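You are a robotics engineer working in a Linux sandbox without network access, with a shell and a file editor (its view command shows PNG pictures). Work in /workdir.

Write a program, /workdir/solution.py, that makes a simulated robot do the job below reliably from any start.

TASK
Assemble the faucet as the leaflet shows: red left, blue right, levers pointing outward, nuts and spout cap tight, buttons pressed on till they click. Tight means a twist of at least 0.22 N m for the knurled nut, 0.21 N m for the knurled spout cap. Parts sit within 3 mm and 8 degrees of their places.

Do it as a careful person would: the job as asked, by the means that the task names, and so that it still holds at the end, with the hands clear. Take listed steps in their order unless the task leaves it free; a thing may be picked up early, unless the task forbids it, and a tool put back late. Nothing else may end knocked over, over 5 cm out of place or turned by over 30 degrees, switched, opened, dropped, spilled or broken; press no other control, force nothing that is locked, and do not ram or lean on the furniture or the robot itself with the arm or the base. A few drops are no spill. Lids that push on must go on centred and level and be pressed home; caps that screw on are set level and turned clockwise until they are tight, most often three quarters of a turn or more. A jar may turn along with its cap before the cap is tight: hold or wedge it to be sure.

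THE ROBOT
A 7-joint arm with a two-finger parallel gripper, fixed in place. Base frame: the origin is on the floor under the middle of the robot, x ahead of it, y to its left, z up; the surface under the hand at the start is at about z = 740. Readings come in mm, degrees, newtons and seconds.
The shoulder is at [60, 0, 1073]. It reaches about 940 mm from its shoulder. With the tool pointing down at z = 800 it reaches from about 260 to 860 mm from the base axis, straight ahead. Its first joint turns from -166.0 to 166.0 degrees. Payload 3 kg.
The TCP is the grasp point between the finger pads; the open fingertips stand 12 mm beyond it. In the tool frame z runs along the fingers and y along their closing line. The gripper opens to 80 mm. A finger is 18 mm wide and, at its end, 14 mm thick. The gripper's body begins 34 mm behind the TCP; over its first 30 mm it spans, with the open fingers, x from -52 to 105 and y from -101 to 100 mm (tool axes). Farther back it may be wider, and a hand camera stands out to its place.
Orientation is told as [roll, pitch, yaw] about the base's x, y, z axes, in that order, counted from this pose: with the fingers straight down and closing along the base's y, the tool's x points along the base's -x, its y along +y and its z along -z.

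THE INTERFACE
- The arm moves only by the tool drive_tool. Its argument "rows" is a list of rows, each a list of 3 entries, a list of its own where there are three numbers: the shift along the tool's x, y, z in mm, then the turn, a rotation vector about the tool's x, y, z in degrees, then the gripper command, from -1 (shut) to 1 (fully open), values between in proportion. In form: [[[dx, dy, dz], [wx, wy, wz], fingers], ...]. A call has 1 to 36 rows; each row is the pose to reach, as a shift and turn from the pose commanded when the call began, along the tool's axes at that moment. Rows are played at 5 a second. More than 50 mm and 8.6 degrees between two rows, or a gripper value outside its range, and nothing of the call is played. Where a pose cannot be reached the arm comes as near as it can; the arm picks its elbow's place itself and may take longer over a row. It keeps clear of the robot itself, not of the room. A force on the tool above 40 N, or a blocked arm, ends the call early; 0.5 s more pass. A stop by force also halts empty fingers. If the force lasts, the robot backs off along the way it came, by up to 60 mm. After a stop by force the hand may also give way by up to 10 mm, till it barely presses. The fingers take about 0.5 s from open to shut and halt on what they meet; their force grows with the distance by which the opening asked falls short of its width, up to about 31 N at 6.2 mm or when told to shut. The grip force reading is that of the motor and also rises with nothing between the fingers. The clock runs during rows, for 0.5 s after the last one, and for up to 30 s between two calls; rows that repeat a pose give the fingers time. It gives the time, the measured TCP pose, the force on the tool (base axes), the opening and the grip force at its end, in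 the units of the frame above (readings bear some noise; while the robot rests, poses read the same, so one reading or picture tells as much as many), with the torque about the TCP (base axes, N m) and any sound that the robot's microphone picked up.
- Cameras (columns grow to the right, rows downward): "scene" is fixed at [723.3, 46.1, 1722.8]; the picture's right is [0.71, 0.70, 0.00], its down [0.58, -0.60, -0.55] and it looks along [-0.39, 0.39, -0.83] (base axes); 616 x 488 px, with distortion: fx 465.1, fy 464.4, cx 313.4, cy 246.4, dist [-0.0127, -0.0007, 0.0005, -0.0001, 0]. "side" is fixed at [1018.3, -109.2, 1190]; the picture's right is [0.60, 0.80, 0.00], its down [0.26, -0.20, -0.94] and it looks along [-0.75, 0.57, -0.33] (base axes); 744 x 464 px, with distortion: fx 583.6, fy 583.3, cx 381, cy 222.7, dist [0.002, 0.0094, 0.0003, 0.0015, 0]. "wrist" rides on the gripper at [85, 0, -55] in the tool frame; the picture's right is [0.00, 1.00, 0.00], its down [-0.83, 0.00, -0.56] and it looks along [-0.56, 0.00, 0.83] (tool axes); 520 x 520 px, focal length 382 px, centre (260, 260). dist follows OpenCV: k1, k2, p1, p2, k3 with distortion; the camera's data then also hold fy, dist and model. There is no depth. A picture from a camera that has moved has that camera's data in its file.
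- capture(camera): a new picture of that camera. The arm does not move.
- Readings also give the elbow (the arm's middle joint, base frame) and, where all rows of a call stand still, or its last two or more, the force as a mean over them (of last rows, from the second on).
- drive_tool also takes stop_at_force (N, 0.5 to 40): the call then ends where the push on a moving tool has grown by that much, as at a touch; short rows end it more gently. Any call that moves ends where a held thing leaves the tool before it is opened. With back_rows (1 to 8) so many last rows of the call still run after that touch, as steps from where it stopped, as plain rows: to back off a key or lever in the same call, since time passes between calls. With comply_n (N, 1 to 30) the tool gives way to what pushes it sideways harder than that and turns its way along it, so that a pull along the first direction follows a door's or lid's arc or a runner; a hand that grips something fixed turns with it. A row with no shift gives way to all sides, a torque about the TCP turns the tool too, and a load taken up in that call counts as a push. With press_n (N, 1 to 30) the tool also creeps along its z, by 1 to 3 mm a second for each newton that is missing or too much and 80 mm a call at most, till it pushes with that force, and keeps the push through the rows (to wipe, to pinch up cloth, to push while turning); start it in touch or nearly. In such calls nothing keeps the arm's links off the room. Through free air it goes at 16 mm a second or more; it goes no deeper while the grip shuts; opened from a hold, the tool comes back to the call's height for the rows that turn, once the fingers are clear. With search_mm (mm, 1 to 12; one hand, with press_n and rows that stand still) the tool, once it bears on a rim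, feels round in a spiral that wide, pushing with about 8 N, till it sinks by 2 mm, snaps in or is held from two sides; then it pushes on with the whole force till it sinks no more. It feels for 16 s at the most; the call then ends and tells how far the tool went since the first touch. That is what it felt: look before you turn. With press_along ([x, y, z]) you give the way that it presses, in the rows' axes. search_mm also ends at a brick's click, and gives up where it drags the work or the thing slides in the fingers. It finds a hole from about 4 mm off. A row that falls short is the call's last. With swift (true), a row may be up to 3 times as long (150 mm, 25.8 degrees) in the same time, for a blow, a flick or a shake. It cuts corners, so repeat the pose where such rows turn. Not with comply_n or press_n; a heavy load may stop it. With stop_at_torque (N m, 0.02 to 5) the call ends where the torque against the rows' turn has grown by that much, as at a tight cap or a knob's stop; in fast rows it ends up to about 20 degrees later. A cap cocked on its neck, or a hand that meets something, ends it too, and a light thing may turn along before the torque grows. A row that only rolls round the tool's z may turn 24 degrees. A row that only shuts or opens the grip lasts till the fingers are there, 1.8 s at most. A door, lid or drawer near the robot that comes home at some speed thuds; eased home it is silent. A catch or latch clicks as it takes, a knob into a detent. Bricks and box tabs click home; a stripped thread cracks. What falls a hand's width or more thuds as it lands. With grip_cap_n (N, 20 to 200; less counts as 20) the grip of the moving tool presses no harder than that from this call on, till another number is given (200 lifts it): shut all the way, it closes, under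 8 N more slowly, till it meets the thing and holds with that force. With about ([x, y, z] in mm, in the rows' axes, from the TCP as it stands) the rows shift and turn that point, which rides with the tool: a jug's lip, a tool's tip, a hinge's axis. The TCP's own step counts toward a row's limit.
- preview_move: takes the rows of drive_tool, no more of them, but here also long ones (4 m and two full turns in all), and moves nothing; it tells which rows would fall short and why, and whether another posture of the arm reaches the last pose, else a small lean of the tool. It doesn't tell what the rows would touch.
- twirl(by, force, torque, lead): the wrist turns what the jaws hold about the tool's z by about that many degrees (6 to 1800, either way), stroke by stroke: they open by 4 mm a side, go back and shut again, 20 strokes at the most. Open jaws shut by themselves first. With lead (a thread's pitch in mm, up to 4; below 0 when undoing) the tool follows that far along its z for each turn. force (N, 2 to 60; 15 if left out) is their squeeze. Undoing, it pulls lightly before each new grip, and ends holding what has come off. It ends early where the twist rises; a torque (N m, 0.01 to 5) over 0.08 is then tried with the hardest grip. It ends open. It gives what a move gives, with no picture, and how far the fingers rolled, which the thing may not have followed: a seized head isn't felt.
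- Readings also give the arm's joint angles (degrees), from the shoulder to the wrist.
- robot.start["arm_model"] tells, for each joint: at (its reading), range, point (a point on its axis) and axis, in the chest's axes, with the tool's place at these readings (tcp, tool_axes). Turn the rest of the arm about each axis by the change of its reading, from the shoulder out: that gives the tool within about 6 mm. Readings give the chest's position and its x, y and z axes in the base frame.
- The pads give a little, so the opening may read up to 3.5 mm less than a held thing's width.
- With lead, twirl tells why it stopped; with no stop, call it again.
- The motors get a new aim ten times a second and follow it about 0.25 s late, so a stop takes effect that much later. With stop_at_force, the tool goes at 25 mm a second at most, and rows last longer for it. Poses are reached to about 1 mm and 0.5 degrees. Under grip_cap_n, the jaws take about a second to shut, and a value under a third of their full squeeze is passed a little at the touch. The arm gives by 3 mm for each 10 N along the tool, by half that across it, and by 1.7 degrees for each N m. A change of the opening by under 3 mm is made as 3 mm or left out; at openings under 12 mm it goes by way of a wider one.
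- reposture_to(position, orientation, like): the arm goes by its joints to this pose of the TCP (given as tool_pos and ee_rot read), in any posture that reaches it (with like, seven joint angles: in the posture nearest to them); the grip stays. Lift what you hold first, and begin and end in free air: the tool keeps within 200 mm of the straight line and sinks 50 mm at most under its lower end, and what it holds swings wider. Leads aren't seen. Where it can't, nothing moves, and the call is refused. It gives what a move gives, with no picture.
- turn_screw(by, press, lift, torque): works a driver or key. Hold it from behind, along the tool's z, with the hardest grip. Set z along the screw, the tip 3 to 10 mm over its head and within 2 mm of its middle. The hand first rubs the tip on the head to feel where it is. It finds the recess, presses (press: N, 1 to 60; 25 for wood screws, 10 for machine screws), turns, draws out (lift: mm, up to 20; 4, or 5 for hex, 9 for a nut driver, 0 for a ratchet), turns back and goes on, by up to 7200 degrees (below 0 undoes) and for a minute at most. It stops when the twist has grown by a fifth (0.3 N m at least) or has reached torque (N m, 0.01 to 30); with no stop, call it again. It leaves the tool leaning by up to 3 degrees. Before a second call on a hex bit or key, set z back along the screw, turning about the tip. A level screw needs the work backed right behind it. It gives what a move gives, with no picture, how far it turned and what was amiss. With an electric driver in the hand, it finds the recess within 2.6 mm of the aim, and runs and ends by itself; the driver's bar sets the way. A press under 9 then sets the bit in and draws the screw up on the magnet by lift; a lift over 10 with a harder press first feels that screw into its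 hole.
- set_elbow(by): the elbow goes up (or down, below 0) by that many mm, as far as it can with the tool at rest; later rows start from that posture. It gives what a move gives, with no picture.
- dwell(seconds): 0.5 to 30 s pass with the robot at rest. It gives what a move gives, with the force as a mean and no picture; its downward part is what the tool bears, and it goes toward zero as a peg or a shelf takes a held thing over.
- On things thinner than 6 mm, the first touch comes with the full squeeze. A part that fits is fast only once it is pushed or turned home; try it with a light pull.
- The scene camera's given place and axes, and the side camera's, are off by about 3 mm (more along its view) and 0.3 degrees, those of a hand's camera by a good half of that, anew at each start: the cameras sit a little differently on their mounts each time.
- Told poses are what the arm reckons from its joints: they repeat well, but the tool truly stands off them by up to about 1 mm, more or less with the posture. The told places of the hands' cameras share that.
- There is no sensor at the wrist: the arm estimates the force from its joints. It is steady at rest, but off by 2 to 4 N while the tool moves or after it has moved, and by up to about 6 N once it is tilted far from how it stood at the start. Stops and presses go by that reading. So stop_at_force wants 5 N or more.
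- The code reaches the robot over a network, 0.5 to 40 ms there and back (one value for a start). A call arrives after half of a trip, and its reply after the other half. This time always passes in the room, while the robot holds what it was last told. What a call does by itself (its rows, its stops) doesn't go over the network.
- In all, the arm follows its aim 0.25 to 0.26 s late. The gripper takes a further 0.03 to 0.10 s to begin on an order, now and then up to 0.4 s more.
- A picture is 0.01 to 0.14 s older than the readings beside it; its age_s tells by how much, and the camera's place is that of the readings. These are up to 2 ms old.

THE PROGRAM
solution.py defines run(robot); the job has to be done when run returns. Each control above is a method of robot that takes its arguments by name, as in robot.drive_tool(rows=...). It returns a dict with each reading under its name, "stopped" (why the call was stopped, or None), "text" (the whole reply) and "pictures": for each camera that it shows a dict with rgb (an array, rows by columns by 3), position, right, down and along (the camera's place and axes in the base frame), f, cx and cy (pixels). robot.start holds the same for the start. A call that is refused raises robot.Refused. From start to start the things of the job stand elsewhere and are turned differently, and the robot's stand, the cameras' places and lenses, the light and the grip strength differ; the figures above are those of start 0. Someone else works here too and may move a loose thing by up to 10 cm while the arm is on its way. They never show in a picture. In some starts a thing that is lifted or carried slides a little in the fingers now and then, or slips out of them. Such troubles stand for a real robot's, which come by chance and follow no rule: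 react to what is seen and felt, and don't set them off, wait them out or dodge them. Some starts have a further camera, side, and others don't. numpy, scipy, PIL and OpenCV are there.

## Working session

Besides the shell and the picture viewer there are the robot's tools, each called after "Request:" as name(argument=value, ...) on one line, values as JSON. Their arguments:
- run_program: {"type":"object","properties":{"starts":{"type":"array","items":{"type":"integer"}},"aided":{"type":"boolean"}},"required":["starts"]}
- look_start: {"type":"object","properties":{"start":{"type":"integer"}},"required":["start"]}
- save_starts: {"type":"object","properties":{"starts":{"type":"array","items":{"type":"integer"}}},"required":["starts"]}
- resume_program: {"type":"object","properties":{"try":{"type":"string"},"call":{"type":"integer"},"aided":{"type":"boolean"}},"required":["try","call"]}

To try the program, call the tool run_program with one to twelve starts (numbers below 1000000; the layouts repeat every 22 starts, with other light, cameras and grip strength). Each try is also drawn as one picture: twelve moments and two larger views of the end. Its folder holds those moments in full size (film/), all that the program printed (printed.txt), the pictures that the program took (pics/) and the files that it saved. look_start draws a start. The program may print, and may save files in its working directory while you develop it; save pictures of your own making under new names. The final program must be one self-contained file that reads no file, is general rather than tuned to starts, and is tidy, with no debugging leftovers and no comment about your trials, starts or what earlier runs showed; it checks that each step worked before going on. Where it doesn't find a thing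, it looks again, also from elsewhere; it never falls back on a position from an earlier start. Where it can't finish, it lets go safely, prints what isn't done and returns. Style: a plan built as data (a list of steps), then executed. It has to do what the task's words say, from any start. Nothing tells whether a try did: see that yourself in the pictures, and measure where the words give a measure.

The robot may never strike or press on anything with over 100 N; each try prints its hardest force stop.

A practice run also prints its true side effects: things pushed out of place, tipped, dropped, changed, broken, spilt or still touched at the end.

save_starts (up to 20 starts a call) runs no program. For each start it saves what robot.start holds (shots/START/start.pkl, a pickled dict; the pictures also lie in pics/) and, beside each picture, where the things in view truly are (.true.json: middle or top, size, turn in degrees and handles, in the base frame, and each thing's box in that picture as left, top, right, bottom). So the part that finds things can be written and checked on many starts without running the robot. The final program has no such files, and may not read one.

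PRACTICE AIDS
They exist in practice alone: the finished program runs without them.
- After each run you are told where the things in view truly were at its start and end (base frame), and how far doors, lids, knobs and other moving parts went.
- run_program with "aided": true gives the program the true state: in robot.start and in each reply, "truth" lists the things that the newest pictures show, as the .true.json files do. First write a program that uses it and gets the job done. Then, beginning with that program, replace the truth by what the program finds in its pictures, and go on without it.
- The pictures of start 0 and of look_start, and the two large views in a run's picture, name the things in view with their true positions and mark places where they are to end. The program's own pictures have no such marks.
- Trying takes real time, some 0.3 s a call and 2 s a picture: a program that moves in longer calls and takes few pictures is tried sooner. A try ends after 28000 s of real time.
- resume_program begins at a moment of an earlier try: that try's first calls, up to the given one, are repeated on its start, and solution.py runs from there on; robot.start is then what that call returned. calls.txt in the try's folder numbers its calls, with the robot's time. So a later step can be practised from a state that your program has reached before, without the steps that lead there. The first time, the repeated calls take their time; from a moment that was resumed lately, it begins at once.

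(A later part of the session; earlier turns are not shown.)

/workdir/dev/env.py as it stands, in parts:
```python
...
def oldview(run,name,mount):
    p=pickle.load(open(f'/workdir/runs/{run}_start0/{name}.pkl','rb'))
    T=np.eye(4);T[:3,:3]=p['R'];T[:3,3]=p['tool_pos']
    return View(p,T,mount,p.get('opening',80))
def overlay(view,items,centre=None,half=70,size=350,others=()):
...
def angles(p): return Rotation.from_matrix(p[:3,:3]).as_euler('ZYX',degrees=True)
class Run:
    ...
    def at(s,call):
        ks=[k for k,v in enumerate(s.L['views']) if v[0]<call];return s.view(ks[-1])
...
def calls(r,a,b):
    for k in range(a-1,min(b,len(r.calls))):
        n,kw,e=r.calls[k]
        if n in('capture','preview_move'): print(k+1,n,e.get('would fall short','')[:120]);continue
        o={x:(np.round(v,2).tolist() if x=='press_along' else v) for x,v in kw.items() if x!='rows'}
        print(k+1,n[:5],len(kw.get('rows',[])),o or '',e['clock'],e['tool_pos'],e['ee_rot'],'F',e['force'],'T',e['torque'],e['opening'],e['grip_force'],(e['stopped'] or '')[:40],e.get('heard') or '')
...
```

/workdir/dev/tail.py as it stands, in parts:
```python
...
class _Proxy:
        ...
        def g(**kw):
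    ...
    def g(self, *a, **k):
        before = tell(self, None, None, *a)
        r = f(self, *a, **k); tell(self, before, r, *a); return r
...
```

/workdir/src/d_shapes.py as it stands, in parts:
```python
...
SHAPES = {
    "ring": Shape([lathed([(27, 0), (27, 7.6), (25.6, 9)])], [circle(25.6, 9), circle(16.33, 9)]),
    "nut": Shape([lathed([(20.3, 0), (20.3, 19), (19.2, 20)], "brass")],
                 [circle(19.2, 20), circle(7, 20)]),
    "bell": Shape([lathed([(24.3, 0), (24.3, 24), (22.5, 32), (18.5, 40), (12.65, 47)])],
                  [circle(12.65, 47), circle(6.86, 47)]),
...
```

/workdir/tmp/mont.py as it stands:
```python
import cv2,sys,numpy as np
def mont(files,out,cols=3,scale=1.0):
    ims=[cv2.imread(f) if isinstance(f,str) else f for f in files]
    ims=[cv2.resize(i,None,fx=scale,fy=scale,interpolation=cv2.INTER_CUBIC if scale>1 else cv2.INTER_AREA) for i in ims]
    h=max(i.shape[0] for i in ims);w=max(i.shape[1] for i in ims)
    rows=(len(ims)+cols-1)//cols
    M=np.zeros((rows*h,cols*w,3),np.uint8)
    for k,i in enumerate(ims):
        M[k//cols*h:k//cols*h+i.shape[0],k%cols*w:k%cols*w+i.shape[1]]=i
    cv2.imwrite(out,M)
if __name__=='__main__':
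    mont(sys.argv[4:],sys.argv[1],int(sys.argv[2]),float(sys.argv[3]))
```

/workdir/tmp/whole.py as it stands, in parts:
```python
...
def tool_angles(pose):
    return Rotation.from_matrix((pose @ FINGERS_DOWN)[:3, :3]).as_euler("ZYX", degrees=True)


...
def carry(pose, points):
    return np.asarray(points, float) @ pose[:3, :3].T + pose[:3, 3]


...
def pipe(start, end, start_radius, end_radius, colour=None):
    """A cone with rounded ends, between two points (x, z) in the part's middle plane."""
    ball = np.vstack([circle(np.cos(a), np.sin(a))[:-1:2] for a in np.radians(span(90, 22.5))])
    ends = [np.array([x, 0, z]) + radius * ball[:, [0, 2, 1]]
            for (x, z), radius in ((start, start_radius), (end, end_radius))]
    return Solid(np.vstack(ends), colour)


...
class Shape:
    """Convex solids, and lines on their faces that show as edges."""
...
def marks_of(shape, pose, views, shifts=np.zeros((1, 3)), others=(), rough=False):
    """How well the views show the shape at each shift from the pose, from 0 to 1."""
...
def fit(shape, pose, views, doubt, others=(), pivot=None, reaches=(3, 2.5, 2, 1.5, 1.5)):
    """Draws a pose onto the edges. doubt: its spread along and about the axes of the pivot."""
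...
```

```bash
cd /workdir/dev; cat > q.py <<'E'
from env import *
r=Run('016_start12')
st=sorted(r.L['states'].items())
k0=[k for k,v in st if v[0]=='spout'][0]
calls(r,k0+1,k0+32)
for m in r.L['marks']:
    if m[0]=='pick' and m[2]=='spout':
        print(m[1],[(round(g[0],1),tool_angles(g[2]).round(),g[2][:3,3].round(1)) for g in m[3][:2]])
    if m[0]=='recognise' and m[2]=='spout': print(m[1],m[4][:3,3],angles(m[4]),round(m[5],2))
ks=[k for k,v in enumerate(r.L['views']) if v[0]>=k0]
ms=[m for m in r.L['marks'] if m[0]=='recognise' and m[2]=='spout']
ims=[]
for m in ms[:4]:
    v=r.at(m[1]);ims.append(overlay(v,[(SHAPES['spout'],m[4])],None,260,390))
print([o for o in v.truth if o['name']=='spout'])
cv2.imwrite('../tmp/a.png',np.hstack(ims))
E
OMP_NUM_THREADS=1 python3 q.py | cut -c1-220; grep -n -i -A14 '^def spout\|spout' ../src/d_shapes.py | head -60
```

```text
682 preview_move 
683 drive 14  1030.3 [722.8, 159.8, 863.3] [0.2, 10.1, 44.9] F [1.0, -0.4, 1.2] T [0.2, -0.06, 0.07] 0.0 27.9  
684 dwell 0 {'seconds': 0.5} 1031.3 [722.7, 159.8, 863.4] [0.2, 10.1, 44.9] F [1.1, -0.4, 1.0] T [0.2, -0.05, 0.07] 0.0 27.8  
685 capture 
686 preview_move 
687 drive 12  1035.0 [726.1, 162.1, 830.5] [22.1, -11.4, 34.4] F [1.9, 0.8, 0.3] T [0.04, 0.27, 0.21] 0.0 28.1  
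688 drive 3  1036.4 [726.1, 162.1, 830.5] [22.1, -11.4, 34.4] F [1.9, 0.7, 0.5] T [0.04, 0.27, 0.21] 49.9 0.0  
689 dwell 0 {'seconds': 0.5} 1037.4 [726.1, 162.1, 830.5] [22.1, -11.4, 34.4] F [1.8, 0.7, 0.4] T [0.04, 0.26, 0.2] 49.9 0.1  
690 capture 
691 drive 2  1038.6 [726.5, 162.0, 819.7] [21.6, -10.0, 33.9] F [0.8, 1.4, 1.5] T [-0.14, 0.09, 0.06] 28.8 0.1  
692 drive 13 {'stop_at_force': 8} 1041.7 [726.3, 162.8, 776.6] [22.1, -9.9, 34.4] F [1.6, -0.3, 1.9] T [0.16, 0.1, 0.25] 28.8 0.0  
693 drive 2  1042.7 [725.6, 161.6, 775.3] [21.9, -10.4, 34.1] F [2.3, -0.7, 2.2] T [0.12, 0.29, 0.07] 28.8 0.1  
694 drive 2  1043.6 [726.0, 162.6, 775.2] [21.9, -10.3, 34.1] F [1.3, -0.7, 2.1] T [0.09, 0.1, 0.06] 28.8 0.0  
695 drive 3  1044.9 [725.9, 162.7, 775.6] [21.9, -10.3, 34.1] F [0.1, 0.4, 2.4] T [0.01, 0.03, 0.02] 19.6 40.9  
696 drive 3  1046.3 [725.9, 162.7, 774.7] [21.9, -10.3, 34.1] F [1.6, 0.3, 1.8] T [-0.07, 0.15, 0.08] 29.7 0.1  
697 drive 2  1047.2 [726.1, 162.4, 814.7] [21.9, -10.3, 34.0] F [2.3, -0.3, 1.2] T [0.17, 0.25, 0.09] 29.7 0.0  
698 preview_move 
699 drive 15  1050.8 [724.4, 162.5, 863.1] [0.2, 10.2, 60.1] F [1.6, -1.5, 0.6] T [0.29, 0.08, 0.06] 29.7 0.0  
700 dwell 0 {'seconds': 0.5} 1051.9 [724.3, 162.5, 863.0] [0.2, 10.2, 60.1] F [1.5, -1.5, 0.6] T [0.29, 0.08, 0.07] 29.7 0.0  
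701 capture 
702 preview_move 
703 drive 14  1055.8 [725.6, 163.8, 831.0] [22.5, -11.2, 33.5] F [2.0, 1.1, 0.8] T [-0.07, 0.26, 0.07] 29.7 0.1  
704 drive 3  1057.2 [725.3, 163.6, 830.3] [22.5, -11.1, 33.5] F [2.0, 1.4, 1.7] T [-0.07, 0.13, 0.12] 49.7 0.0  
705 dwell 0 {'seconds': 0.5} 1058.2 [725.3, 163.6, 830.3] [22.5, -11.1, 33.5] F [2.0, 1.4, 1.7] T [-0.08, 0.13, 0.12] 49.7 0.1  
706 capture 
707 drive 2  1059.4 [724.9, 161.9, 818.9] [22.3, -10.7, 33.6] F [2.2, 0.9, 1.9] T [-0.09, 0.14, 0.2] 28.5 0.1  
708 drive 12 {'stop_at_force': 8} 1061.3 [725.6, 162.2, 798.8] [22.3, -10.7, 33.6] F [0.6, -0.6, 2.0] T [0.04, 0.11, 0.07] 28.5 0.1 stopped in row 7: the force on the tool  
709 drive 2  1062.2 [725.1, 162.4, 839.2] [22.3, -10.6, 33.5] F [3.4, 0.2, 1.3] T [0.02, 0.37, 0.18] 28.5 0.1  
710 preview_move 
711 drive 14  1065.6 [724.0, 162.1, 862.3] [0.4, 10.0, 59.9] F [1.0, 0.1, -0.3] T [0.14, 0.07, 0.06] 28.5 0.0  
712 dwell 0 {'seconds': 0.5} 1066.7 [724.0, 162.1, 862.2] [0.4, 10.0, 59.8] F [1.2, 0.0, -0.2] T [0.14, 0.09, 0.05] 28.5 0.1  
713 capture 
685 [748.79 186.31 746.54] [-133.58    3.66    1.38] 0.62
685 [(np.float64(2.2), array([168.,  -8.,  23.]), array([31.1,  1. , 30.8])), (np.float64(2.9), array([172.,   2.,  22.]), array([31.1,  1. , 30.8]))]
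690 [748.04 186.58 745.72] [-133.65    2.39    0.61] 0.69
701 [748.26 187.07 745.8 ] [-134.37    3.63    0.96] 0.66
701 [(np.float64(2.2), array([168.,  -8.,  23.]), array([31.1,  1. , 30.8])), (np.float64(2.9), array([172.,   2.,  22.]), array([31.1,  1. , 30.8]))]
706 [748.89 186.94 745.81] [-134.41    3.11    1.25] 0.69
713 [748.3 186.9 745.7] [-134.19    3.75    1.  ] 0.67
713 [(np.float64(2.2), array([168.,  -8.,  23.]), array([31.1,  1. , 30.8])), (np.float64(2.9), array([172.,   2.,  22.]), array([31.1,  1. , 30.8]))]
718 [749.04 186.99 745.69] [-134.17    3.31    1.41] 0.69
727 [748.53 186.99 745.99] [-133.5     4.07    1.11] 0.68
727 [(np.float64(2.2), array([168.,  -8.,  23.]), array([31.1,  1. , 30.8])), (np.float64(2.9), array([172.,   2.,  22.]), array([31.1,  1. , 30.8]))]
732 [749.12 187.4  745.99] [-133.61    3.64    1.64] 0.69
[{'name': 'spout', 'centre': [720.0, 159.0, 777.0], 'size': [41.0, 159.0, 64.0], 'yaw': -45.0, 'tilt': 3, 'foot_top_z': [741.0, 813.0]}]
146:SPOUT_TUBE = [(14, 22), (36, 30), (77, 51), (93, 52), (102, 47), (106, 33)]
147-LEVER_HUB = lathed([(13.5, 0), (13.5, 16.7), (12.15, 18)])
148:SPOUT_HUB = lathed([(18.5, 0), (18.5, 44.6), (17.1, 46)])
149-SHAPES = {
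150-    "ring": Shape([lathed([(27, 0), (27, 7.6), (25.6, 9)])], [circle(25.6, 9), circle(16.33, 9)]),
151-    "nut": Shape([lathed([(20.3, 0), (20.3, 19), (19.2, 20)], "brass")],
152-                 [circle(19.2, 20), circle(7, 20)]),
153-    "bell": Shape([lathed([(24.3, 0), (24.3, 24), (22.5, 32), (18.5, 40), (12.65, 47)])],
154-                  [circle(12.65, 47), circle(6.86, 47)]),
155-    "lever": Shape([LEVER_HUB, pipe((14, 11), (24, 11), 3.5, 3.5), pipe((27, 11), (53, 11), 4.2, 5.5, "pale")],
156-                   [circle(12.15, 18), square(8.2, 18)]),
157-    "red cartridge": cartridge_shape("red"),
158-    "blue cartridge": cartridge_shape("blue"),
159-    "red button": button_shape("red"),
160-    "blue button": button_shape("blue"),
161-    "cap": Shape([lathed([(15, 0), (15, 13), (12.5, 16.5), (8, 19), (2, 20)])]),
162-    "rod": Shape([lathed([(2.5, 0), (2.5, 69)]), lathed([(4.5, 69), (7, 74), (7, 83), (4.5, 88)])],
--
164:    "spout": Shape([SPOUT_HUB, lathed([(20.5, 0), (20.5, 4)]), lathed([(7.5, 30.5), (7.5, 40.5)], at=(-35, 0)),
165:                    *[pipe(a, b, 8.5, 8.5) for a, b in zip(SPOUT_TUBE, SPOUT_TUBE[1:])]],
166-                   [circle(17.1, 46), square(14.5, 46), circle(7.5, 40.5, -35), circle(5, 40.5, -35)]),
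167-}
168-DECK_X, DECK_Y = (-150.2, 150.2), (-45.3, 58.4)
169-DECK_TOP = rectangle(DECK_X, DECK_Y, 0)
170-FITTINGS = [*[lathed([(16, 0), (16, 24.2)], "brass", (x, 0)) for x in (-VALVE_X, VALVE_X)],
171-            lathed([(16, 0), (16, 6.8)]), block((-7, 7), (-7, 7), (7, 52), "brass"), lathed([(5.9, 52), (5.9, 68)])]
172-DECK_FROM_AFAR = Shape([block(DECK_X, DECK_Y, (-1, 0), "pale"), *FITTINGS], [DECK_TOP], outlined=False)
173-DOTS = {"red": (-VALVE_X, -36), "blue": (VALVE_X, -36)}
174-DECK = Shape([block(DECK_X, DECK_Y, (-DECK_HEIGHT, 0)), *FITTINGS,
175-              *[lathed([(6.25, 0), (6.25, 0.1)], colour, at) for colour, at in DOTS.items()]],
176-             [DECK_TOP, *[circle(6.25, 0.1, *at) for at in DOTS.values()], circle(5.45, 0, 0, 35), circle(5.9, 67.9),
177-              *[circle(radius, z, x) for radius, z in ((15.37, 25.9), (10.53, 24.4)) for x in (-VALVE_X, VALVE_X)]],
178-             outlined=False)
179-TRAY = Shape([block((-50, 141), (-25, 99), (0, 6)), block((-14, 14), (-14, 14), (6, 45)),
```

View /workdir/tmp/a.png

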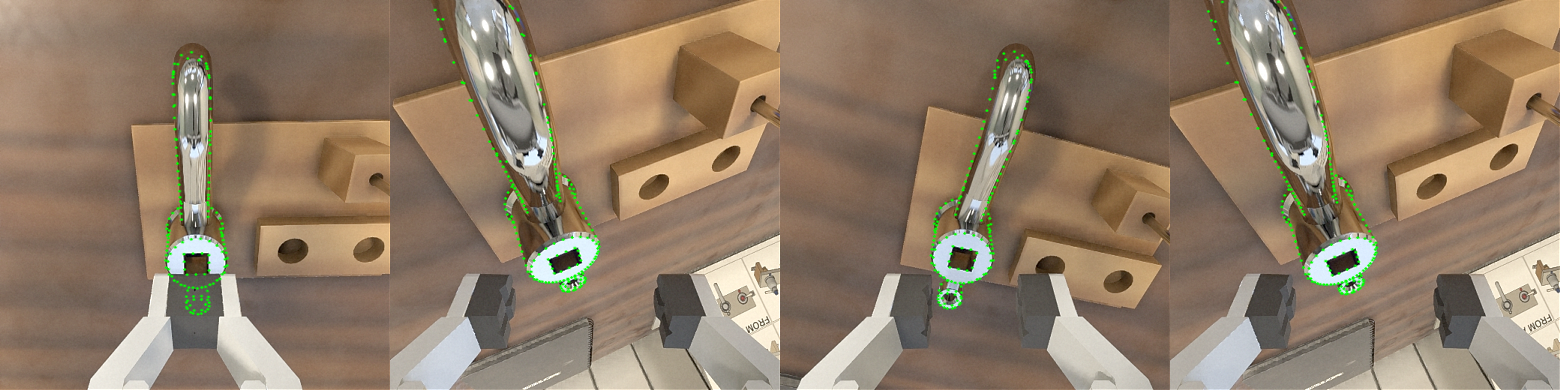

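```bash
cd /workdir; grep -n -i 'spout\|tube' runs/0{04,05,06,07,08,09,10}*/solution.py | head -20; for r in 008 009 010; do echo == $r; grep -i 'open' runs/${r}_start0/printed.txt | cut -c1-200 | tail -22; done
```

```text
runs/004_start0/solution.py:56:    for nm,(x,y,z) in dict(spout=(678,468,765),cap=(579,408,750),rod=(514,519,790),cart=(419,392,780),btn=(342,320,746),nut=(82,418,750),bell=(-61,577,763),ring=(-53,342,744),lever=(-209,621,749)).items():
runs/005_start0/solution.py:52:    for nm,(x,y,z),views in [('cart',(419,392,785),[(74,25),(-16,25),(30,70)]),('spout',(678,468,770),[(-12,25),(78,30),(120,60),(30,80)]),('rod',(514,519,800),[(60,25),(0,40)]),('cap',(579,408,752),[(0,25),(60,40)]),('btn',(342,320,746),[(0,25)]),('nut',(-23,431,750),[(90,25)]),('bell',(-61,577,763),[(120,25),(170,40)]),('ring',(-256,505,744),[(130,25)]),('lever',(-209,621,749),[(74,28),(150,45)])]:
runs/005_start0/solution.py:54:            p,R=a.view([x,y,z],190 if nm=='spout' else 165,yaw,el)
runs/009_start0/solution.py:89:    a.go([P[0],P[1],960],R,g=0.5);a.exact(P+F[:,2]*40,R);a.exact(P,R);a.grip(0,'grip');a.snap('sp0');a.go(P+[0,0,200]);a.snap('sp1');a.truth('spout',P)
runs/009_start0/solution.py:90:    a.go([C[0],C[1],1000],ori(-90));a.exact(C+[0,0,120],ori(-90));a.snap('sp2');a.truth('spout',C);a.down(75);a.snap('sp3');a.truth('spout',C);a.grip(55);a.go(a.p+[0,0,60]);a.snap('sp4');a.truth('spout',C)
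runs/010_start0/solution.py:81:    a.go([P[0],P[1],960],R,g=0);a.exact(P+F[:,2]*40,R);a.snap('spa');a.exact(P,R);a.grip(0,'grip');a.snap('sp0');a.go(P+[0,0,200]);a.snap('sp1');a.truth('spout',P)
runs/010_start0/solution.py:85:    a.exact(T+[0,0,65],R,show='exact');a.snap('sp2');a.truth('spout',C);a.down(70);a.snap('sp3');a.snap('sp3s','side');a.truth('spout',C);a.grip(35);a.go(a.p+[0,0,70]);a.snap('sp4');a.truth('spout',C)
== 008
== 009
opening: 44.7
opening: 44.5
== 010
```

```bash
cd /workdir/dev; cat > q.py <<'E'
from env import *
r=Run('016_start12')
ms=[m for m in r.L['marks'] if m[0]=='recognise' and m[2]=='spout']
ims=[]
for m in (ms[1],ms[2]):
    v=r.at(m[1]);ims.append(overlay(v,[(SHAPES['spout'],m[4])],carry(m[4],[55,0,30]),220,760))
cv2.imwrite('../tmp/a.png',np.hstack(ims))
E
OMP_NUM_THREADS=1 python3 q.py
```

```text
(no output)
```

View /workdir/tmp/a.png

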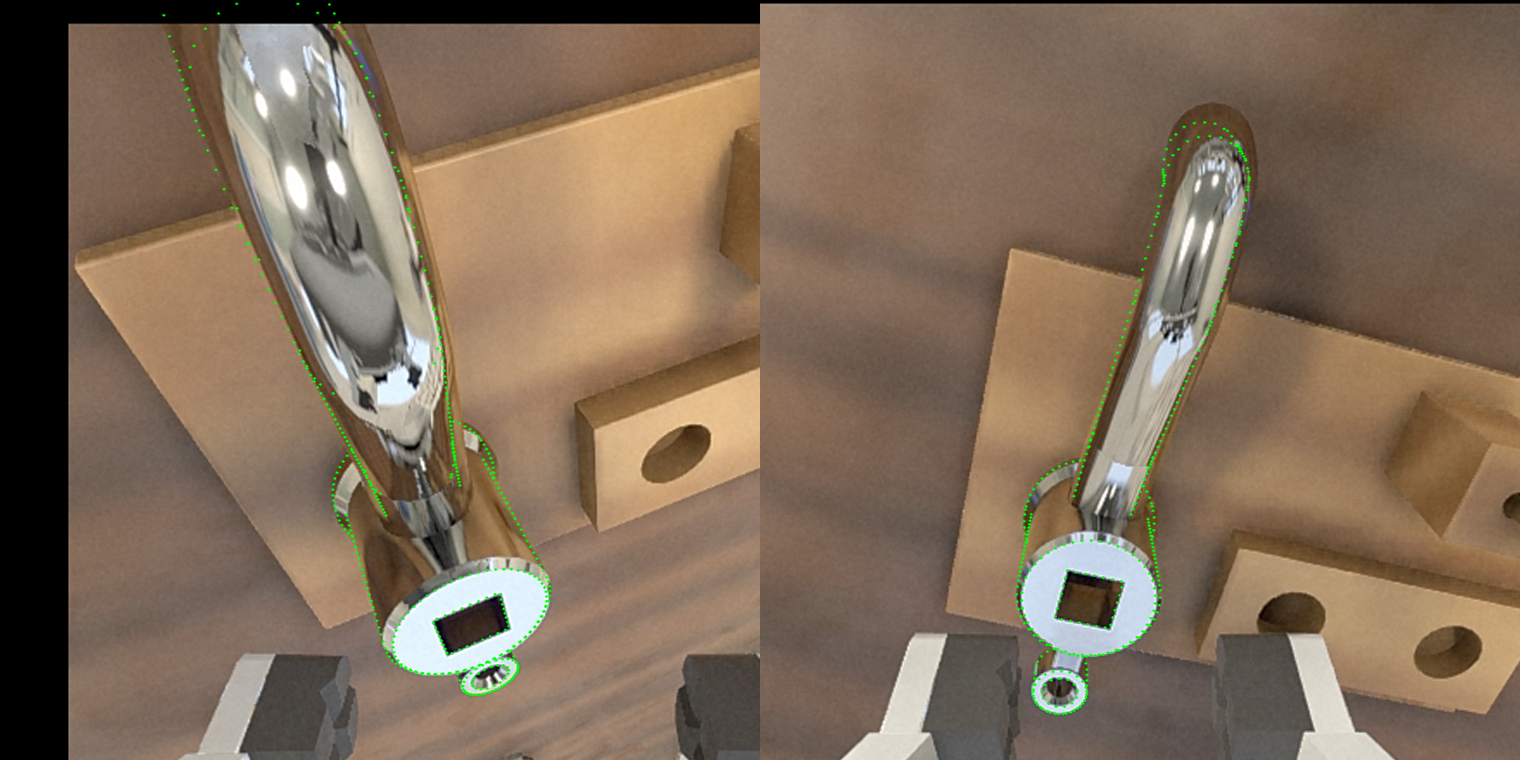

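```bash
cd /workdir; grep -i '^grip' runs/010_start0/printed.txt | cut -c1-200 | tail -8; sed -n 76,86p runs/010_start0/solution.py | cut -c1-260; ls runs/005_start0/ runs/010_start0 | grep -i sp; sed -n 1,145p src/d_shapes.py
```

```text
grip 476.6 [658.9, 463.2, 847.9] [-0.4, 17.7, 78.9] F [0.2, 0.6, -0.2] T [-0.03, 0.0, 0.0] op 0.0 24.1  
    a=Arm2(robot);a.g=0
    C=np.array([250.2,534.9,812]);Lv=C+[-102,0,0];Rv=C+[102,0,0]
    F=Rot.from_euler('ZYX',[78.27,18.55,0],degrees=True).as_matrix();O=np.array([671.66,437.95,790.21])
    G=np.array([31,0,-11.])
    R=F@R0;P=O+F@G
    a.go([P[0],P[1],960],R,g=0);a.exact(P+F[:,2]*40,R);a.snap('spa');a.exact(P,R);a.grip(0,'grip');a.snap('sp0');a.go(P+[0,0,200]);a.snap('sp1');a.truth('spout',P)
    a.go([C[0],C[1],1000],ori(170));R=ori(-90);F=R@R0
    a.go([C[0],C[1],1000],R,show='hover')
    T=C+[0,0,55]+F@G
    a.exact(T+[0,0,65],R,show='exact');a.snap('sp2');a.truth('spout',C);a.down(70);a.snap('sp3');a.snap('sp3s','side');a.truth('spout',C);a.grip(35);a.go(a.p+[0,0,70]);a.snap('sp4');a.truth('spout',C)
    a.go([250,450,1000],ori(170));a.go([250,450,1000],ori(90))
spout0.pkl
spout0.png
spout1.pkl
spout1.png
spout2.pkl
spout2.png
spout3.pkl
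spout3.png
sp0.pkl
sp0.png
sp1.pkl
sp1.png
sp2.pkl
sp2.png
sp3.pkl
sp3.png
sp3s.pkl
sp3s.png
sp4.pkl
sp4.png
spa.pkl
spa.png


# -------------------------------------------------------------------------------------- shapes

def circle(radius, z, x=0.0, y=0.0):
    angles = np.radians(np.arange(0, 361, 10))
    return np.column_stack([x + radius * np.cos(angles), y + radius * np.sin(angles), 0 * angles + z])


def rectangle(x, y, z):
    return lattice(x, y, [z])[[0, 1, 3, 2, 0]]


def square(width, z):
    return rectangle((-width / 2, width / 2), (-width / 2, width / 2), z)


def spread(line, step):
    """Evenly spaced points on a polyline, and its direction at each."""
    legs = np.diff(line, axis=0)
    marks = np.append(0, np.cumsum(np.linalg.norm(legs, axis=1)))
    count = max(int(marks[-1] / step), 4)
    wanted = (np.arange(count) + 0.5) * marks[-1] / count
    leg = np.searchsorted(marks, wanted) - 1
    directions = unit(legs[leg])
    return line[leg] + (wanted - marks[leg])[:, None] * directions, directions


class Solid:
    """A convex body, given by its corners."""

    def __init__(self, corners, colour=None):
        self.corners, self.colour = np.asarray(corners, float), colour
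        self.low, self.high = self.corners.min(0), self.corners.max(0)
        self.middle = (self.low + self.high) / 2
        self.radius = np.linalg.norm(self.corners - self.middle, axis=1).max()

    @cached_property
    def faces(self):
        return np.unique(ConvexHull(self.corners).equations.round(4), axis=0)

    def distance(self, points):
        return (points @ self.faces[:, :3].T + self.faces[:, 3]).max(-1)

    def tops(self, pose, spots):
        """Height of its top over each spot (x, y), and 0 beside it."""
        normals = self.faces[:, :3] @ pose[:3, :3].T
        room = normals @ pose[:3, 3] - self.faces[:, 3] - spots @ normals[:, :2].T
        upper = normals[:, 2] > 1e-3
        tops = (room[:, upper] / normals[upper, 2]).min(1)
        return np.where((room - tops[:, None] * normals[:, 2] > -0.5).all(1), tops, 0)

    def hides(self, eye, points):
        rays = unit(points - eye)
        hidden = np.linalg.norm(np.cross(rays, self.middle - eye), axis=1) < self.radius
        if hidden.any():
            offsets = self.faces[:, 3] + 0.3
            first = self.faces[:, :3] @ eye + offsets
            last = points[hidden] @ self.faces[:, :3].T + offsets
            crossing = first / (first - last + 1e-9)
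            enters = np.where(first > last, crossing, 0).max(1)
            leaves = np.where(first > last, 1, crossing).min(1)
            hidden[hidden] = enters < leaves
        return hidden

    def outline(self, eye):
        ahead = unit(self.middle - eye)
        across = np.linalg.svd(ahead[None])[2][1:]
        rays = self.corners - eye
        flat = 1000 * rays @ across.T / np.maximum(rays @ ahead, 1.0)[:, None]
        order = cv2.convexHull(flat.astype(np.float32), returnPoints=False)[:, 0]
        return self.corners[np.append(order, order[0])]


def lathed(profile, colour=None, at=(0, 0)):
    return Solid(np.vstack([circle(radius, z, *at) for radius, z in profile]), colour)


def block(x, y, z, colour=None):
    return Solid(lattice(x, y, z), colour)


def pipe(start, end, start_radius, end_radius, colour=None):
    """A cone with rounded ends, between two points (x, z) in the part's middle plane."""
    ball = np.vstack([circle(np.cos(a), np.sin(a))[:-1:2] for a in np.radians(span(90, 22.5))])
    ends = [np.array([x, 0, z]) + radius * ball[:, [0, 2, 1]]
            for (x, z), radius in ((start, start_radius), (end, end_radius))]
    return Solid(np.vstack(ends), colour)


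Sketch = namedtuple("Sketch", "points tangents weight paints")


class Shape:
    """Convex solids, and lines on their faces that show as edges."""

    def __init__(self, solids, lines=(), outlined=True):
        self.solids, self.lines, self.outlined = list(solids), list(lines), outlined
        self.corners = np.vstack([solid.corners for solid in self.solids])
        self.middle = (self.corners.min(0) + self.corners.max(0)) / 2
        self.radius = np.linalg.norm(self.corners - self.middle, axis=1).max()

    def hides(self, pose, eye, points, but=None):
        eye, points = carry(inverse(pose), eye), carry(inverse(pose), points)
        hidden = np.zeros(len(points), bool)
        if (np.linalg.norm(np.cross(unit(points - eye), self.middle - eye), axis=1) < self.radius).any():
            for solid in self.solids:
                if solid is not but:
                    hidden |= solid.hides(eye, points)
        return hidden

    def sketch(self, pose, view, step, others=()):
        """The edges and coloured spots that a view should show; others are things in the way."""
        def in_sight(points, but=None):
            hidden = self.hides(pose, view.eye, points, but)
            for other in others:
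                hidden |= other.shape.hides(other.pose, view.eye, points)
            return ~hidden

        eye = carry(inverse(pose), view.eye)
        outlines = [spread(solid.outline(eye), step) for solid in self.solids]
        edges = [spread(line, step) for line in self.lines] + (outlines if self.outlined else [])
        points = carry(pose, np.vstack([edge[0] for edge in edges]))
        tangents = np.vstack([edge[1] for edge in edges]) @ pose[:3, :3].T
        own = ~self.hides(pose, view.eye, points)
        seen = in_sight(points)
        paints = []
        for solid, (rim, _) in zip(self.solids, outlines):
            if solid.colour:
                spots = carry(pose, rim[::2] + 0.35 * (solid.middle - rim[::2]))
                paints.append((solid.colour, spots[in_sight(spots, solid)]))
        return Sketch(points[seen], tangents[seen], 1 / max(own.sum(), 1), paints)


def cartridge_shape(colour):
    keys = [block(x, (-2, 2), (19, 23)) for x in ((-15, -9), (9, 15))]
    return Shape([lathed([(10, 0), (10, 30)], colour), lathed([(6.25, 30), (6.25, 52)], "brass"),
                  block((-4, 4), (-4, 4), (52, 72)), lathed([(3, 72), (3, 80)]), *keys],
                 [circle(10, 30), circle(6.25, 52), square(8, 72), circle(3, 80)])


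def button_shape(colour):
    return Shape([lathed([(9.5, 0), (9.5, 9.7), (6.5, 11.2), (2, 12)], colour)])
```

```bash
cd /workdir; cat src/e_match.py; sed -n 1,107p src/c_view.py
```

```text
# ------------------------------------------------------------------------------------ matching

def image_normals(view, sketch):
    uv = view.project(sketch.points)
    return uv, unit(view.project(sketch.points + 0.2 * sketch.tangents) - uv)[:, ::-1] * [1, -1]


def marks_of(shape, pose, views, shifts=np.zeros((1, 3)), others=(), rough=False):
    """How well the views show the shape at each shift from the pose, from 0 to 1."""
    hits, seen = np.zeros((2, len(shifts)))
    painted = {}
    for view in views:
        step = max(shape.radius / 12, 2.0) if rough else max(2 * view.pixel_size(pose[:3, 3]), shape.radius / 50)
        sketch = shape.sketch(pose, view, step, others)
        if len(sketch.points) < 4:
            continue
        across, down = image_normals(view, sketch)[1].T
        expected = np.column_stack([across * across - down * down, 2 * across * down])
        field = sample(view.rough_edges if rough else view.edges, view.project(sketch.points + shifts[:, None]))
        hits += (field[..., :2] * expected).sum((1, 2)) * sketch.weight
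        seen += field[..., 2].sum(1) * sketch.weight
        for colour, spots in sketch.paints:
            if len(spots):
                found = sample(view.colours[colour], view.project(spots + shifts[:, None])).sum(1)
                painted[colour] = painted.get(colour, 0) + found
    marks = np.maximum(hits, 0) / np.maximum(seen, np.clip(0.6 * len(views), 0.6, 1.4))
    for found in painted.values():
        marks *= np.minimum(1.0, 0.15 + 1.7 * (found[:, 0] + 0.3) / (found[:, 1] + 0.6))
    return marks


def sweep(shape, poses, views, shifts, others=(), rough=True):
    """The best mark and pose among the poses, each tried at all shifts."""
    marks = np.array([marks_of(shape, pose, views, shifts, others, rough) for pose in poses])
    best, shift = np.unravel_index(marks.argmax(), marks.shape)
    return marks.max(), shifted(poses[best], shifts[shift])


def by_mark(found):
    return found[0]


def level_shifts(half, step, heights=(0,)):
    return lattice(span(half, step), span(half, step), heights)


def yawed(pose, angles):
    return [turned(pose, angle * UP, pose[:3, 3]) for angle in angles]


def edge_planes(shape, pose, view, reach, others):
    """Model points, and for each the plane through the eye and the edge found near it.

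    The normals are scaled so that distances from the planes come out in pixels."""
    sketch = shape.sketch(pose, view, max(2.5 * view.pixel_size(pose[:3, 3]), shape.radius / 80), others)
    if len(sketch.points) < 4:
        return np.zeros((0, 3)), np.zeros((0, 3)), np.zeros(0), np.zeros(0)
    uv, normals = image_normals(view, sketch)
    offsets = span(reach + 1, 0.5)
    profile = sample(view.smooth, uv[:, None] + offsets[:, None] * normals[:, None])
    slope = np.linalg.norm(profile[:, 2:] - profile[:, :-2], axis=-1) / (profile[:, 1:-1].mean(-1) + 60)
    before, middle, after = slope[:, :-2], slope[:, 1:-1], slope[:, 2:]
    peaks = (middle >= before) & (middle > after)
    merit = peaks * np.minimum(middle, 0.25) * np.exp(-(offsets[2:-2] / reach) ** 2)
    best = np.arange(len(uv)), merit.argmax(1)
    bend = np.minimum(before - 2 * middle + after, -1e-6)
    misses = offsets[2:-2][best[1]] + 0.25 * ((before - after) / bend)[best] * peaks[best]
    weights = np.clip((middle * peaks)[best] / 0.1 - 0.3, 0, 1) * view.shows(sketch.points)
    moved = [view.project(sketch.points + 0.1 * axis) - uv for axis in np.eye(3)]
    gradients = np.column_stack([10 * (shift * normals).sum(1) for shift in moved])
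    return sketch.points, gradients, misses, weights


def twist_rows(points, gradients, pose):
    """Change of each miss with a shift and a turn (degrees) in the axes of the pose."""
    turning = np.radians(np.cross(points - pose[:3, 3], gradients))
    return np.hstack([gradients @ pose[:3, :3], turning @ pose[:3, :3]])


def robust_step(rows, misses, weights, doubt, so_far, reach):
    """One least-squares step that leaves stray edges out and keeps near the first guess."""
    scaled = rows * doubt
    step = np.zeros(len(doubt))
    for _ in range(6):
        trust = weights / (1 + ((misses - scaled @ step) / (0.3 * reach)) ** 2) ** 2
        step = np.linalg.solve(scaled.T @ (trust[:, None] * scaled) + np.eye(len(doubt)),
                               scaled.T @ (trust * misses) - so_far / np.maximum(doubt, 1e-9))
    return step * doubt


def fit(shape, pose, views, doubt, others=(), pivot=None, reaches=(3, 2.5, 2, 1.5, 1.5)):
    """Draws a pose onto the edges. doubt: its spread along and about the axes of the pivot."""
    pivot = pose if pivot is None else pivot
    held = inverse(pivot) @ pose
    so_far = np.zeros(6)
    for reach in reaches if views else ():
        found = [edge_planes(shape, pivot @ held, view, reach, others) for view in views]
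        points, gradients, misses, weights = map(np.concatenate, zip(*found))
        step = robust_step(twist_rows(points, gradients, pivot), misses, weights,
                           np.array(doubt, float), so_far, reach)
        pivot, so_far = nudged(pivot, step), so_far + step
    return pivot @ held


def fit_deck_and_mount(deck, mount, views):
    """The deck's pose and the camera's place on the hand, from views of the deck from all round."""
    doubt = np.array([10, 10, 5, 0.1, 0.1, 3, 3, 3, 3, 0.4, 0.4, 0.4])
    so_far = np.zeros(12)
    for reach in (8, 6, 4, 3, 2, 1.5, 1.5):
        found = []
        for view in views:
            points, gradients, misses, weights = edge_planes(DECK, deck, view, reach, ())
            rows = np.hstack([twist_rows(points, gradients, deck), -twist_rows(points, gradients, view.pose)])
            found.append((rows, misses, weights))
        step = robust_step(*map(np.concatenate, zip(*found)), doubt, so_far, reach)
        deck, mount, so_far = nudged(deck, step[:6]), nudged(mount, step[6:]), so_far + step
        for view in views:
            view.pose = view.tool @ mount
    return deck, mount
# ------------------------------------------------------------------------------------ pictures

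def sample(image, uv):
    """Bilinear look-up at pixel positions of any shape."""
    flat = uv.reshape(-1, 2).astype(np.float32)
    flat = np.vstack([flat, np.zeros((-len(flat) % 1024, 2), np.float32)]).reshape(-1, 1024, 2)
    values = cv2.remap(image, flat, None, cv2.INTER_LINEAR).reshape((-1,) + image.shape[2:])
    return values[:uv.size // 2].reshape(uv.shape[:-1] + image.shape[2:])


def edge_field(image, softness=0.035):
    """Direction of the edge at each pixel as a doubled-angle vector, of length 1 at a clear edge."""
    gx = cv2.Sobel(image, cv2.CV_32F, 1, 0, scale=1 / 8)
    gy = cv2.Sobel(image, cv2.CV_32F, 0, 1, scale=1 / 8)
    xx, yy, xy = (gx * gx).mean(-1), (gy * gy).mean(-1), (gx * gy).mean(-1)
    return np.dstack([xx - yy, 2 * xy]) / (xx + yy + softness ** 2)[..., None]


class View:
    """A picture and the place it was taken from."""

    def __init__(self, picture, tool=None, mount=None, opening=80.0):
        self.picture, self.rgb = picture, np.asarray(picture["rgb"], np.uint8)
        self.focal = np.array([picture["f"], picture.get("fy", picture["f"])])
        self.centre = np.array([picture["cx"], picture["cy"]])
        self.tool, self.opening, self.covers = tool, opening, []
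        if tool is None:
            self.pose = np.eye(4)
            self.pose[:3] = np.array([picture[k] for k in ("right", "down", "along", "position")]).T
        else:
            self.pose = tool @ mount

    @property
    def eye(self):
        return self.pose[:3, 3]

    def without(self, covers):
        """The same view, blind wherever one of these convex sets of points shows."""
        view = View(self.picture, self.tool, self.tool is not None and inverse(self.tool) @ self.pose, self.opening)
        view.covers = list(covers)
        return view

    def project(self, points):
        local = (points - self.eye) @ self.pose[:3, :3]
        return self.centre + self.focal * local[..., :2] / np.maximum(local[..., 2:], 1.0)

    def on_plane(self, uv, z):
        flat = (np.asarray(uv, float) - self.centre) / self.focal
        ray = np.concatenate([flat, np.ones(flat.shape[:-1] + (1,))], -1) @ self.pose[:3, :3].T
        return self.eye + ray * (z - self.eye[2]) / np.minimum(ray[..., 2:], -1e-3)

    def pixel_size(self, point):
        return max((point - self.eye) @ self.pose[:3, 2], 1.0) / self.focal[0]

    def shows(self, points):
        return sample(self.unhidden, self.project(points)) > 0.99

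    @cached_property
    def unhidden(self):
        """1 where the picture shows the room, 0 on the fingers and at its border."""
        mask = np.zeros(self.rgb.shape[:2], np.uint8)
        mask[3:-3, 3:-3] = 1
        fingers = [] if self.tool is None else finger_boxes(self.opening)
        for corners in [carry(self.tool, lattice(*box)) for box in fingers] + self.covers:
            hull = cv2.convexHull(np.clip(self.project(corners), -3e4, 3e4).round().astype(np.int32))
            cv2.fillConvexPoly(mask, hull, 0)
        return cv2.erode(mask, np.ones((5, 5), np.uint8)).astype(np.float32)

    @cached_property
    def smooth(self):
        return cv2.GaussianBlur(self.rgb.astype(np.float32), (0, 0), 0.7)

    def masked(self, layers):
        """The layers where the room shows, and as a last layer where that is."""
        return np.dstack([layers, np.ones_like(self.unhidden)]) * self.unhidden[..., None]

    @cached_property
    def edges(self):
        return self.masked(edge_field(np.log(self.smooth + 20)))

    @cached_property
    def rough_edges(self):
        return cv2.GaussianBlur(self.edges, (0, 0), 1.0)

    @cached_property
    def busy(self):
        """How much stronger than wood grain the edges near each pixel are."""
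        strength = np.linalg.norm(edge_field(np.log(self.smooth + 20), 0.08), axis=-1) * self.unhidden
        return cv2.blur(strength, (21, 21))

    @cached_property
    def colours(self):
        """How much each pixel looks like each material, from 0 to 1."""
        red, green, blue = np.moveaxis(np.log(self.smooth + 8), -1, 0)
        warm, yellow = red - green, green - blue
        maps = {"red": ramp(warm - yellow, 0.35, 0.65) * ramp(warm, 0.5, 0.7),
                "blue": ramp(blue - red, 0.35, 0.65),
                "brass": ramp(yellow - warm, 0.15, 0.35) * ramp(yellow, 0.35, 0.55),
                "pale": ramp(-abs(red - blue), -0.5, -0.3) * ramp(self.smooth.min(-1), 60, 100)}
        return {name: self.masked(layer) for name, layer in maps.items()}

    def blobs(self, colour, smallest=3):
        """Middles and areas, in pixels, of the patches of one colour."""
        mask = (self.colours[colour][..., 0] > 0.5).astype(np.uint8)
        _, _, stats, middles = cv2.connectedComponentsWithStats(mask)
        keep = stats[1:, cv2.CC_STAT_AREA] >= smallest
        return middles[1:][keep], stats[1:, cv2.CC_STAT_AREA][keep]
```

```bash
cd /workdir/dev; cat > q.py <<'E'
from env import *
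r=Run('016_start0')
mount=r.mount
vs=[oldview('005',f'spout{k}',mount) for k in range(4)]
sp=[t for t in r.state['things'] if t[0]=='spout'][0][1]
hub=Shape(SHAPES['spout'].solids[:3],SHAPES['spout'].lines)
p=fit(hub,sp,vs,(3,3,3,4,4,4),reaches=(6,4,3,2,1.5,1.5))
print(sp[:3,3],angles(sp),p[:3,3],angles(p))
ims=[overlay(v,[(SHAPES['spout'],p)],carry(p,[40,0,30]),190,600) for v in vs]
cv2.imwrite('../tmp/a.png',np.vstack([np.hstack(ims[:2]),np.hstack(ims[2:])]))
E
OMP_NUM_THREADS=1 python3 q.py
```

```text
[669.63 424.94 745.46] [80.13 17.11  0.3 ] [668.81 423.68 746.83] [80.14 18.29  0.24]
```

View /workdir/tmp/a.png

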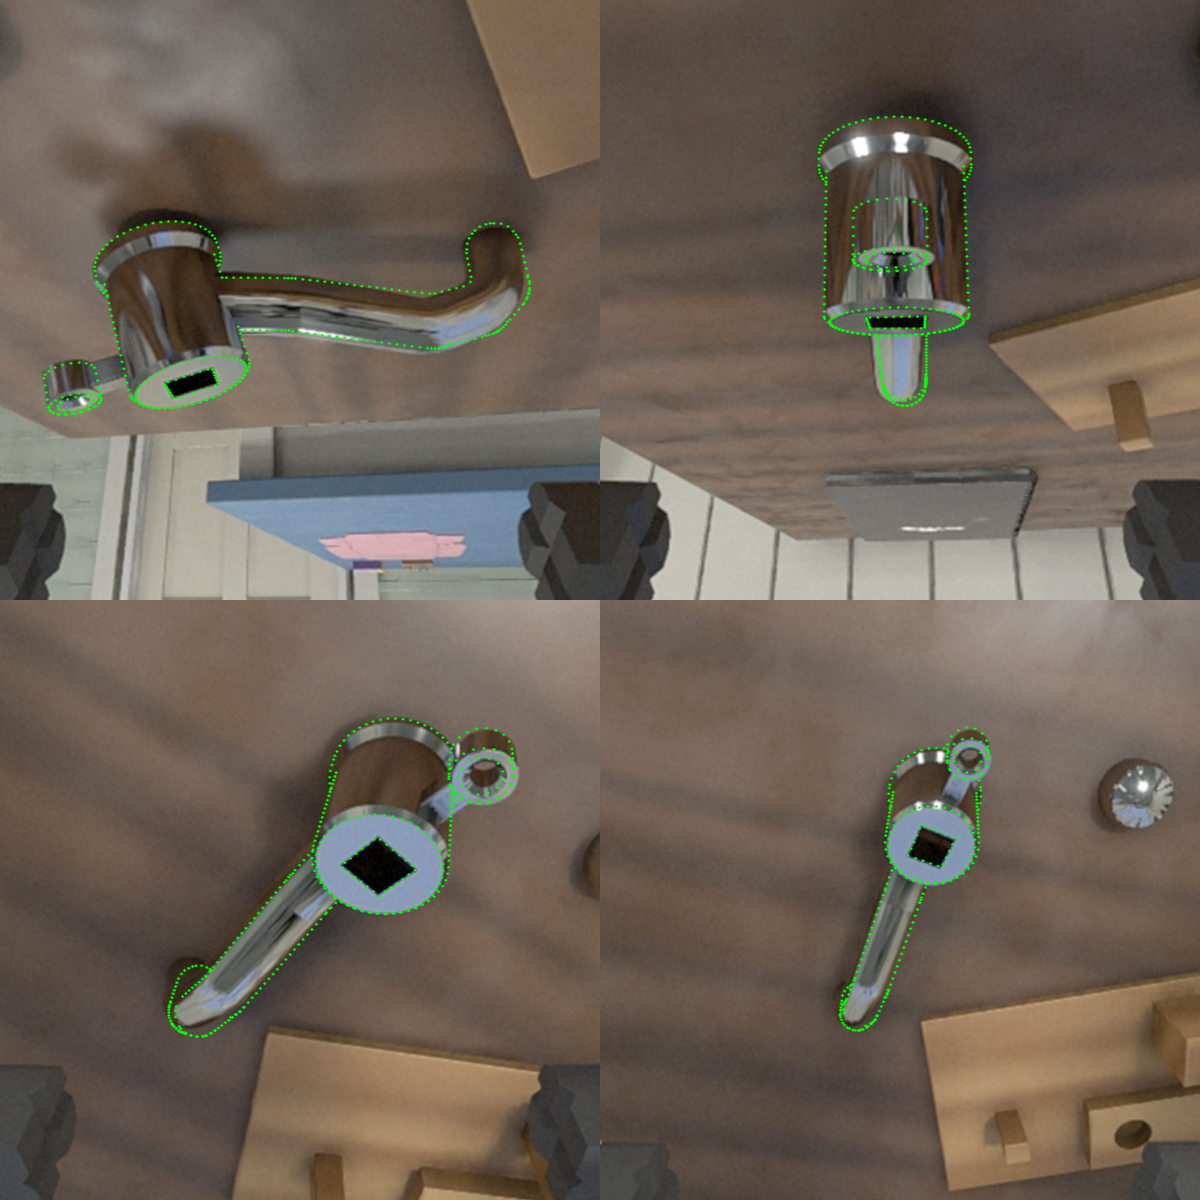

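```bash
cd /workdir/dev; cat > q.py <<'E'
from env import *
from scipy.optimize import minimize
r=Run('016_start0')
vs=[oldview('005',f'spout{k}',r.mount) for k in range(4)]
sp=[t for t in r.state['things'] if t[0]=='spout'][0][1]
hub=Shape(SHAPES['spout'].solids[:3],SHAPES['spout'].lines)
p=fit(hub,sp,vs,(3,3,3,4,4,4),reaches=(6,4,3,2,1.5,1.5))
r2=Run('016_start12')
ms=[m for m in r2.L['marks'] if m[0]=='recognise' and m[2]=='spout']
v2=[r2.at(m[1]) for m in ms[2:4]]
p2=fit(hub,ms[3][4],v2,(3,3,3,4,4,4),reaches=(6,4,3,2,1.5,1.5));print(angles(p2))
def shape(x):
    n=x[1:].reshape(-1,2)
    return Shape([*SHAPES['spout'].solids[:3],*[pipe(a,b,x[0],x[0]) for a,b in zip(n,n[1:])]],SHAPES['spout'].lines)
x=np.array([10,14,22,36,30,77,51.5,93,53,103,47,106.5,34.])
def score(x):
    s=shape(x);return marks_of(s,p,vs)[0]+marks_of(s,p2,v2)[0]
best=score(x);print(best)
for step in (1.5,1,0.5,0.5):
    for i in range(len(x)):
        for sg in (1,-1):
            while i!=1:
                y=x.copy();y[i]+=sg*step*(0.5 if i==0 else 1);s=score(y)
                if s>best+1e-3: best,x=s,y
                else: break
print(best,x)
S=shape(x)
ims=[overlay(v,[(S,p)],carry(p,[55,0,30]),160,500) for v in (vs[0],)]+[overlay(v,[(S,p2)],carry(p2,[55,0,30]),200,500) for v in v2]
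cv2.imwrite('../tmp/a.png',np.hstack(ims))
E
OMP_NUM_THREADS=1 python3 q.py
```

```text
[-135.08    2.3     0.57]
1.0287546903097633
1.2381412290103397 [  8.5  14.   21.5  40.   30.   74.5  51.   91.   52.  101.   45.5 108.5  33. ]
```

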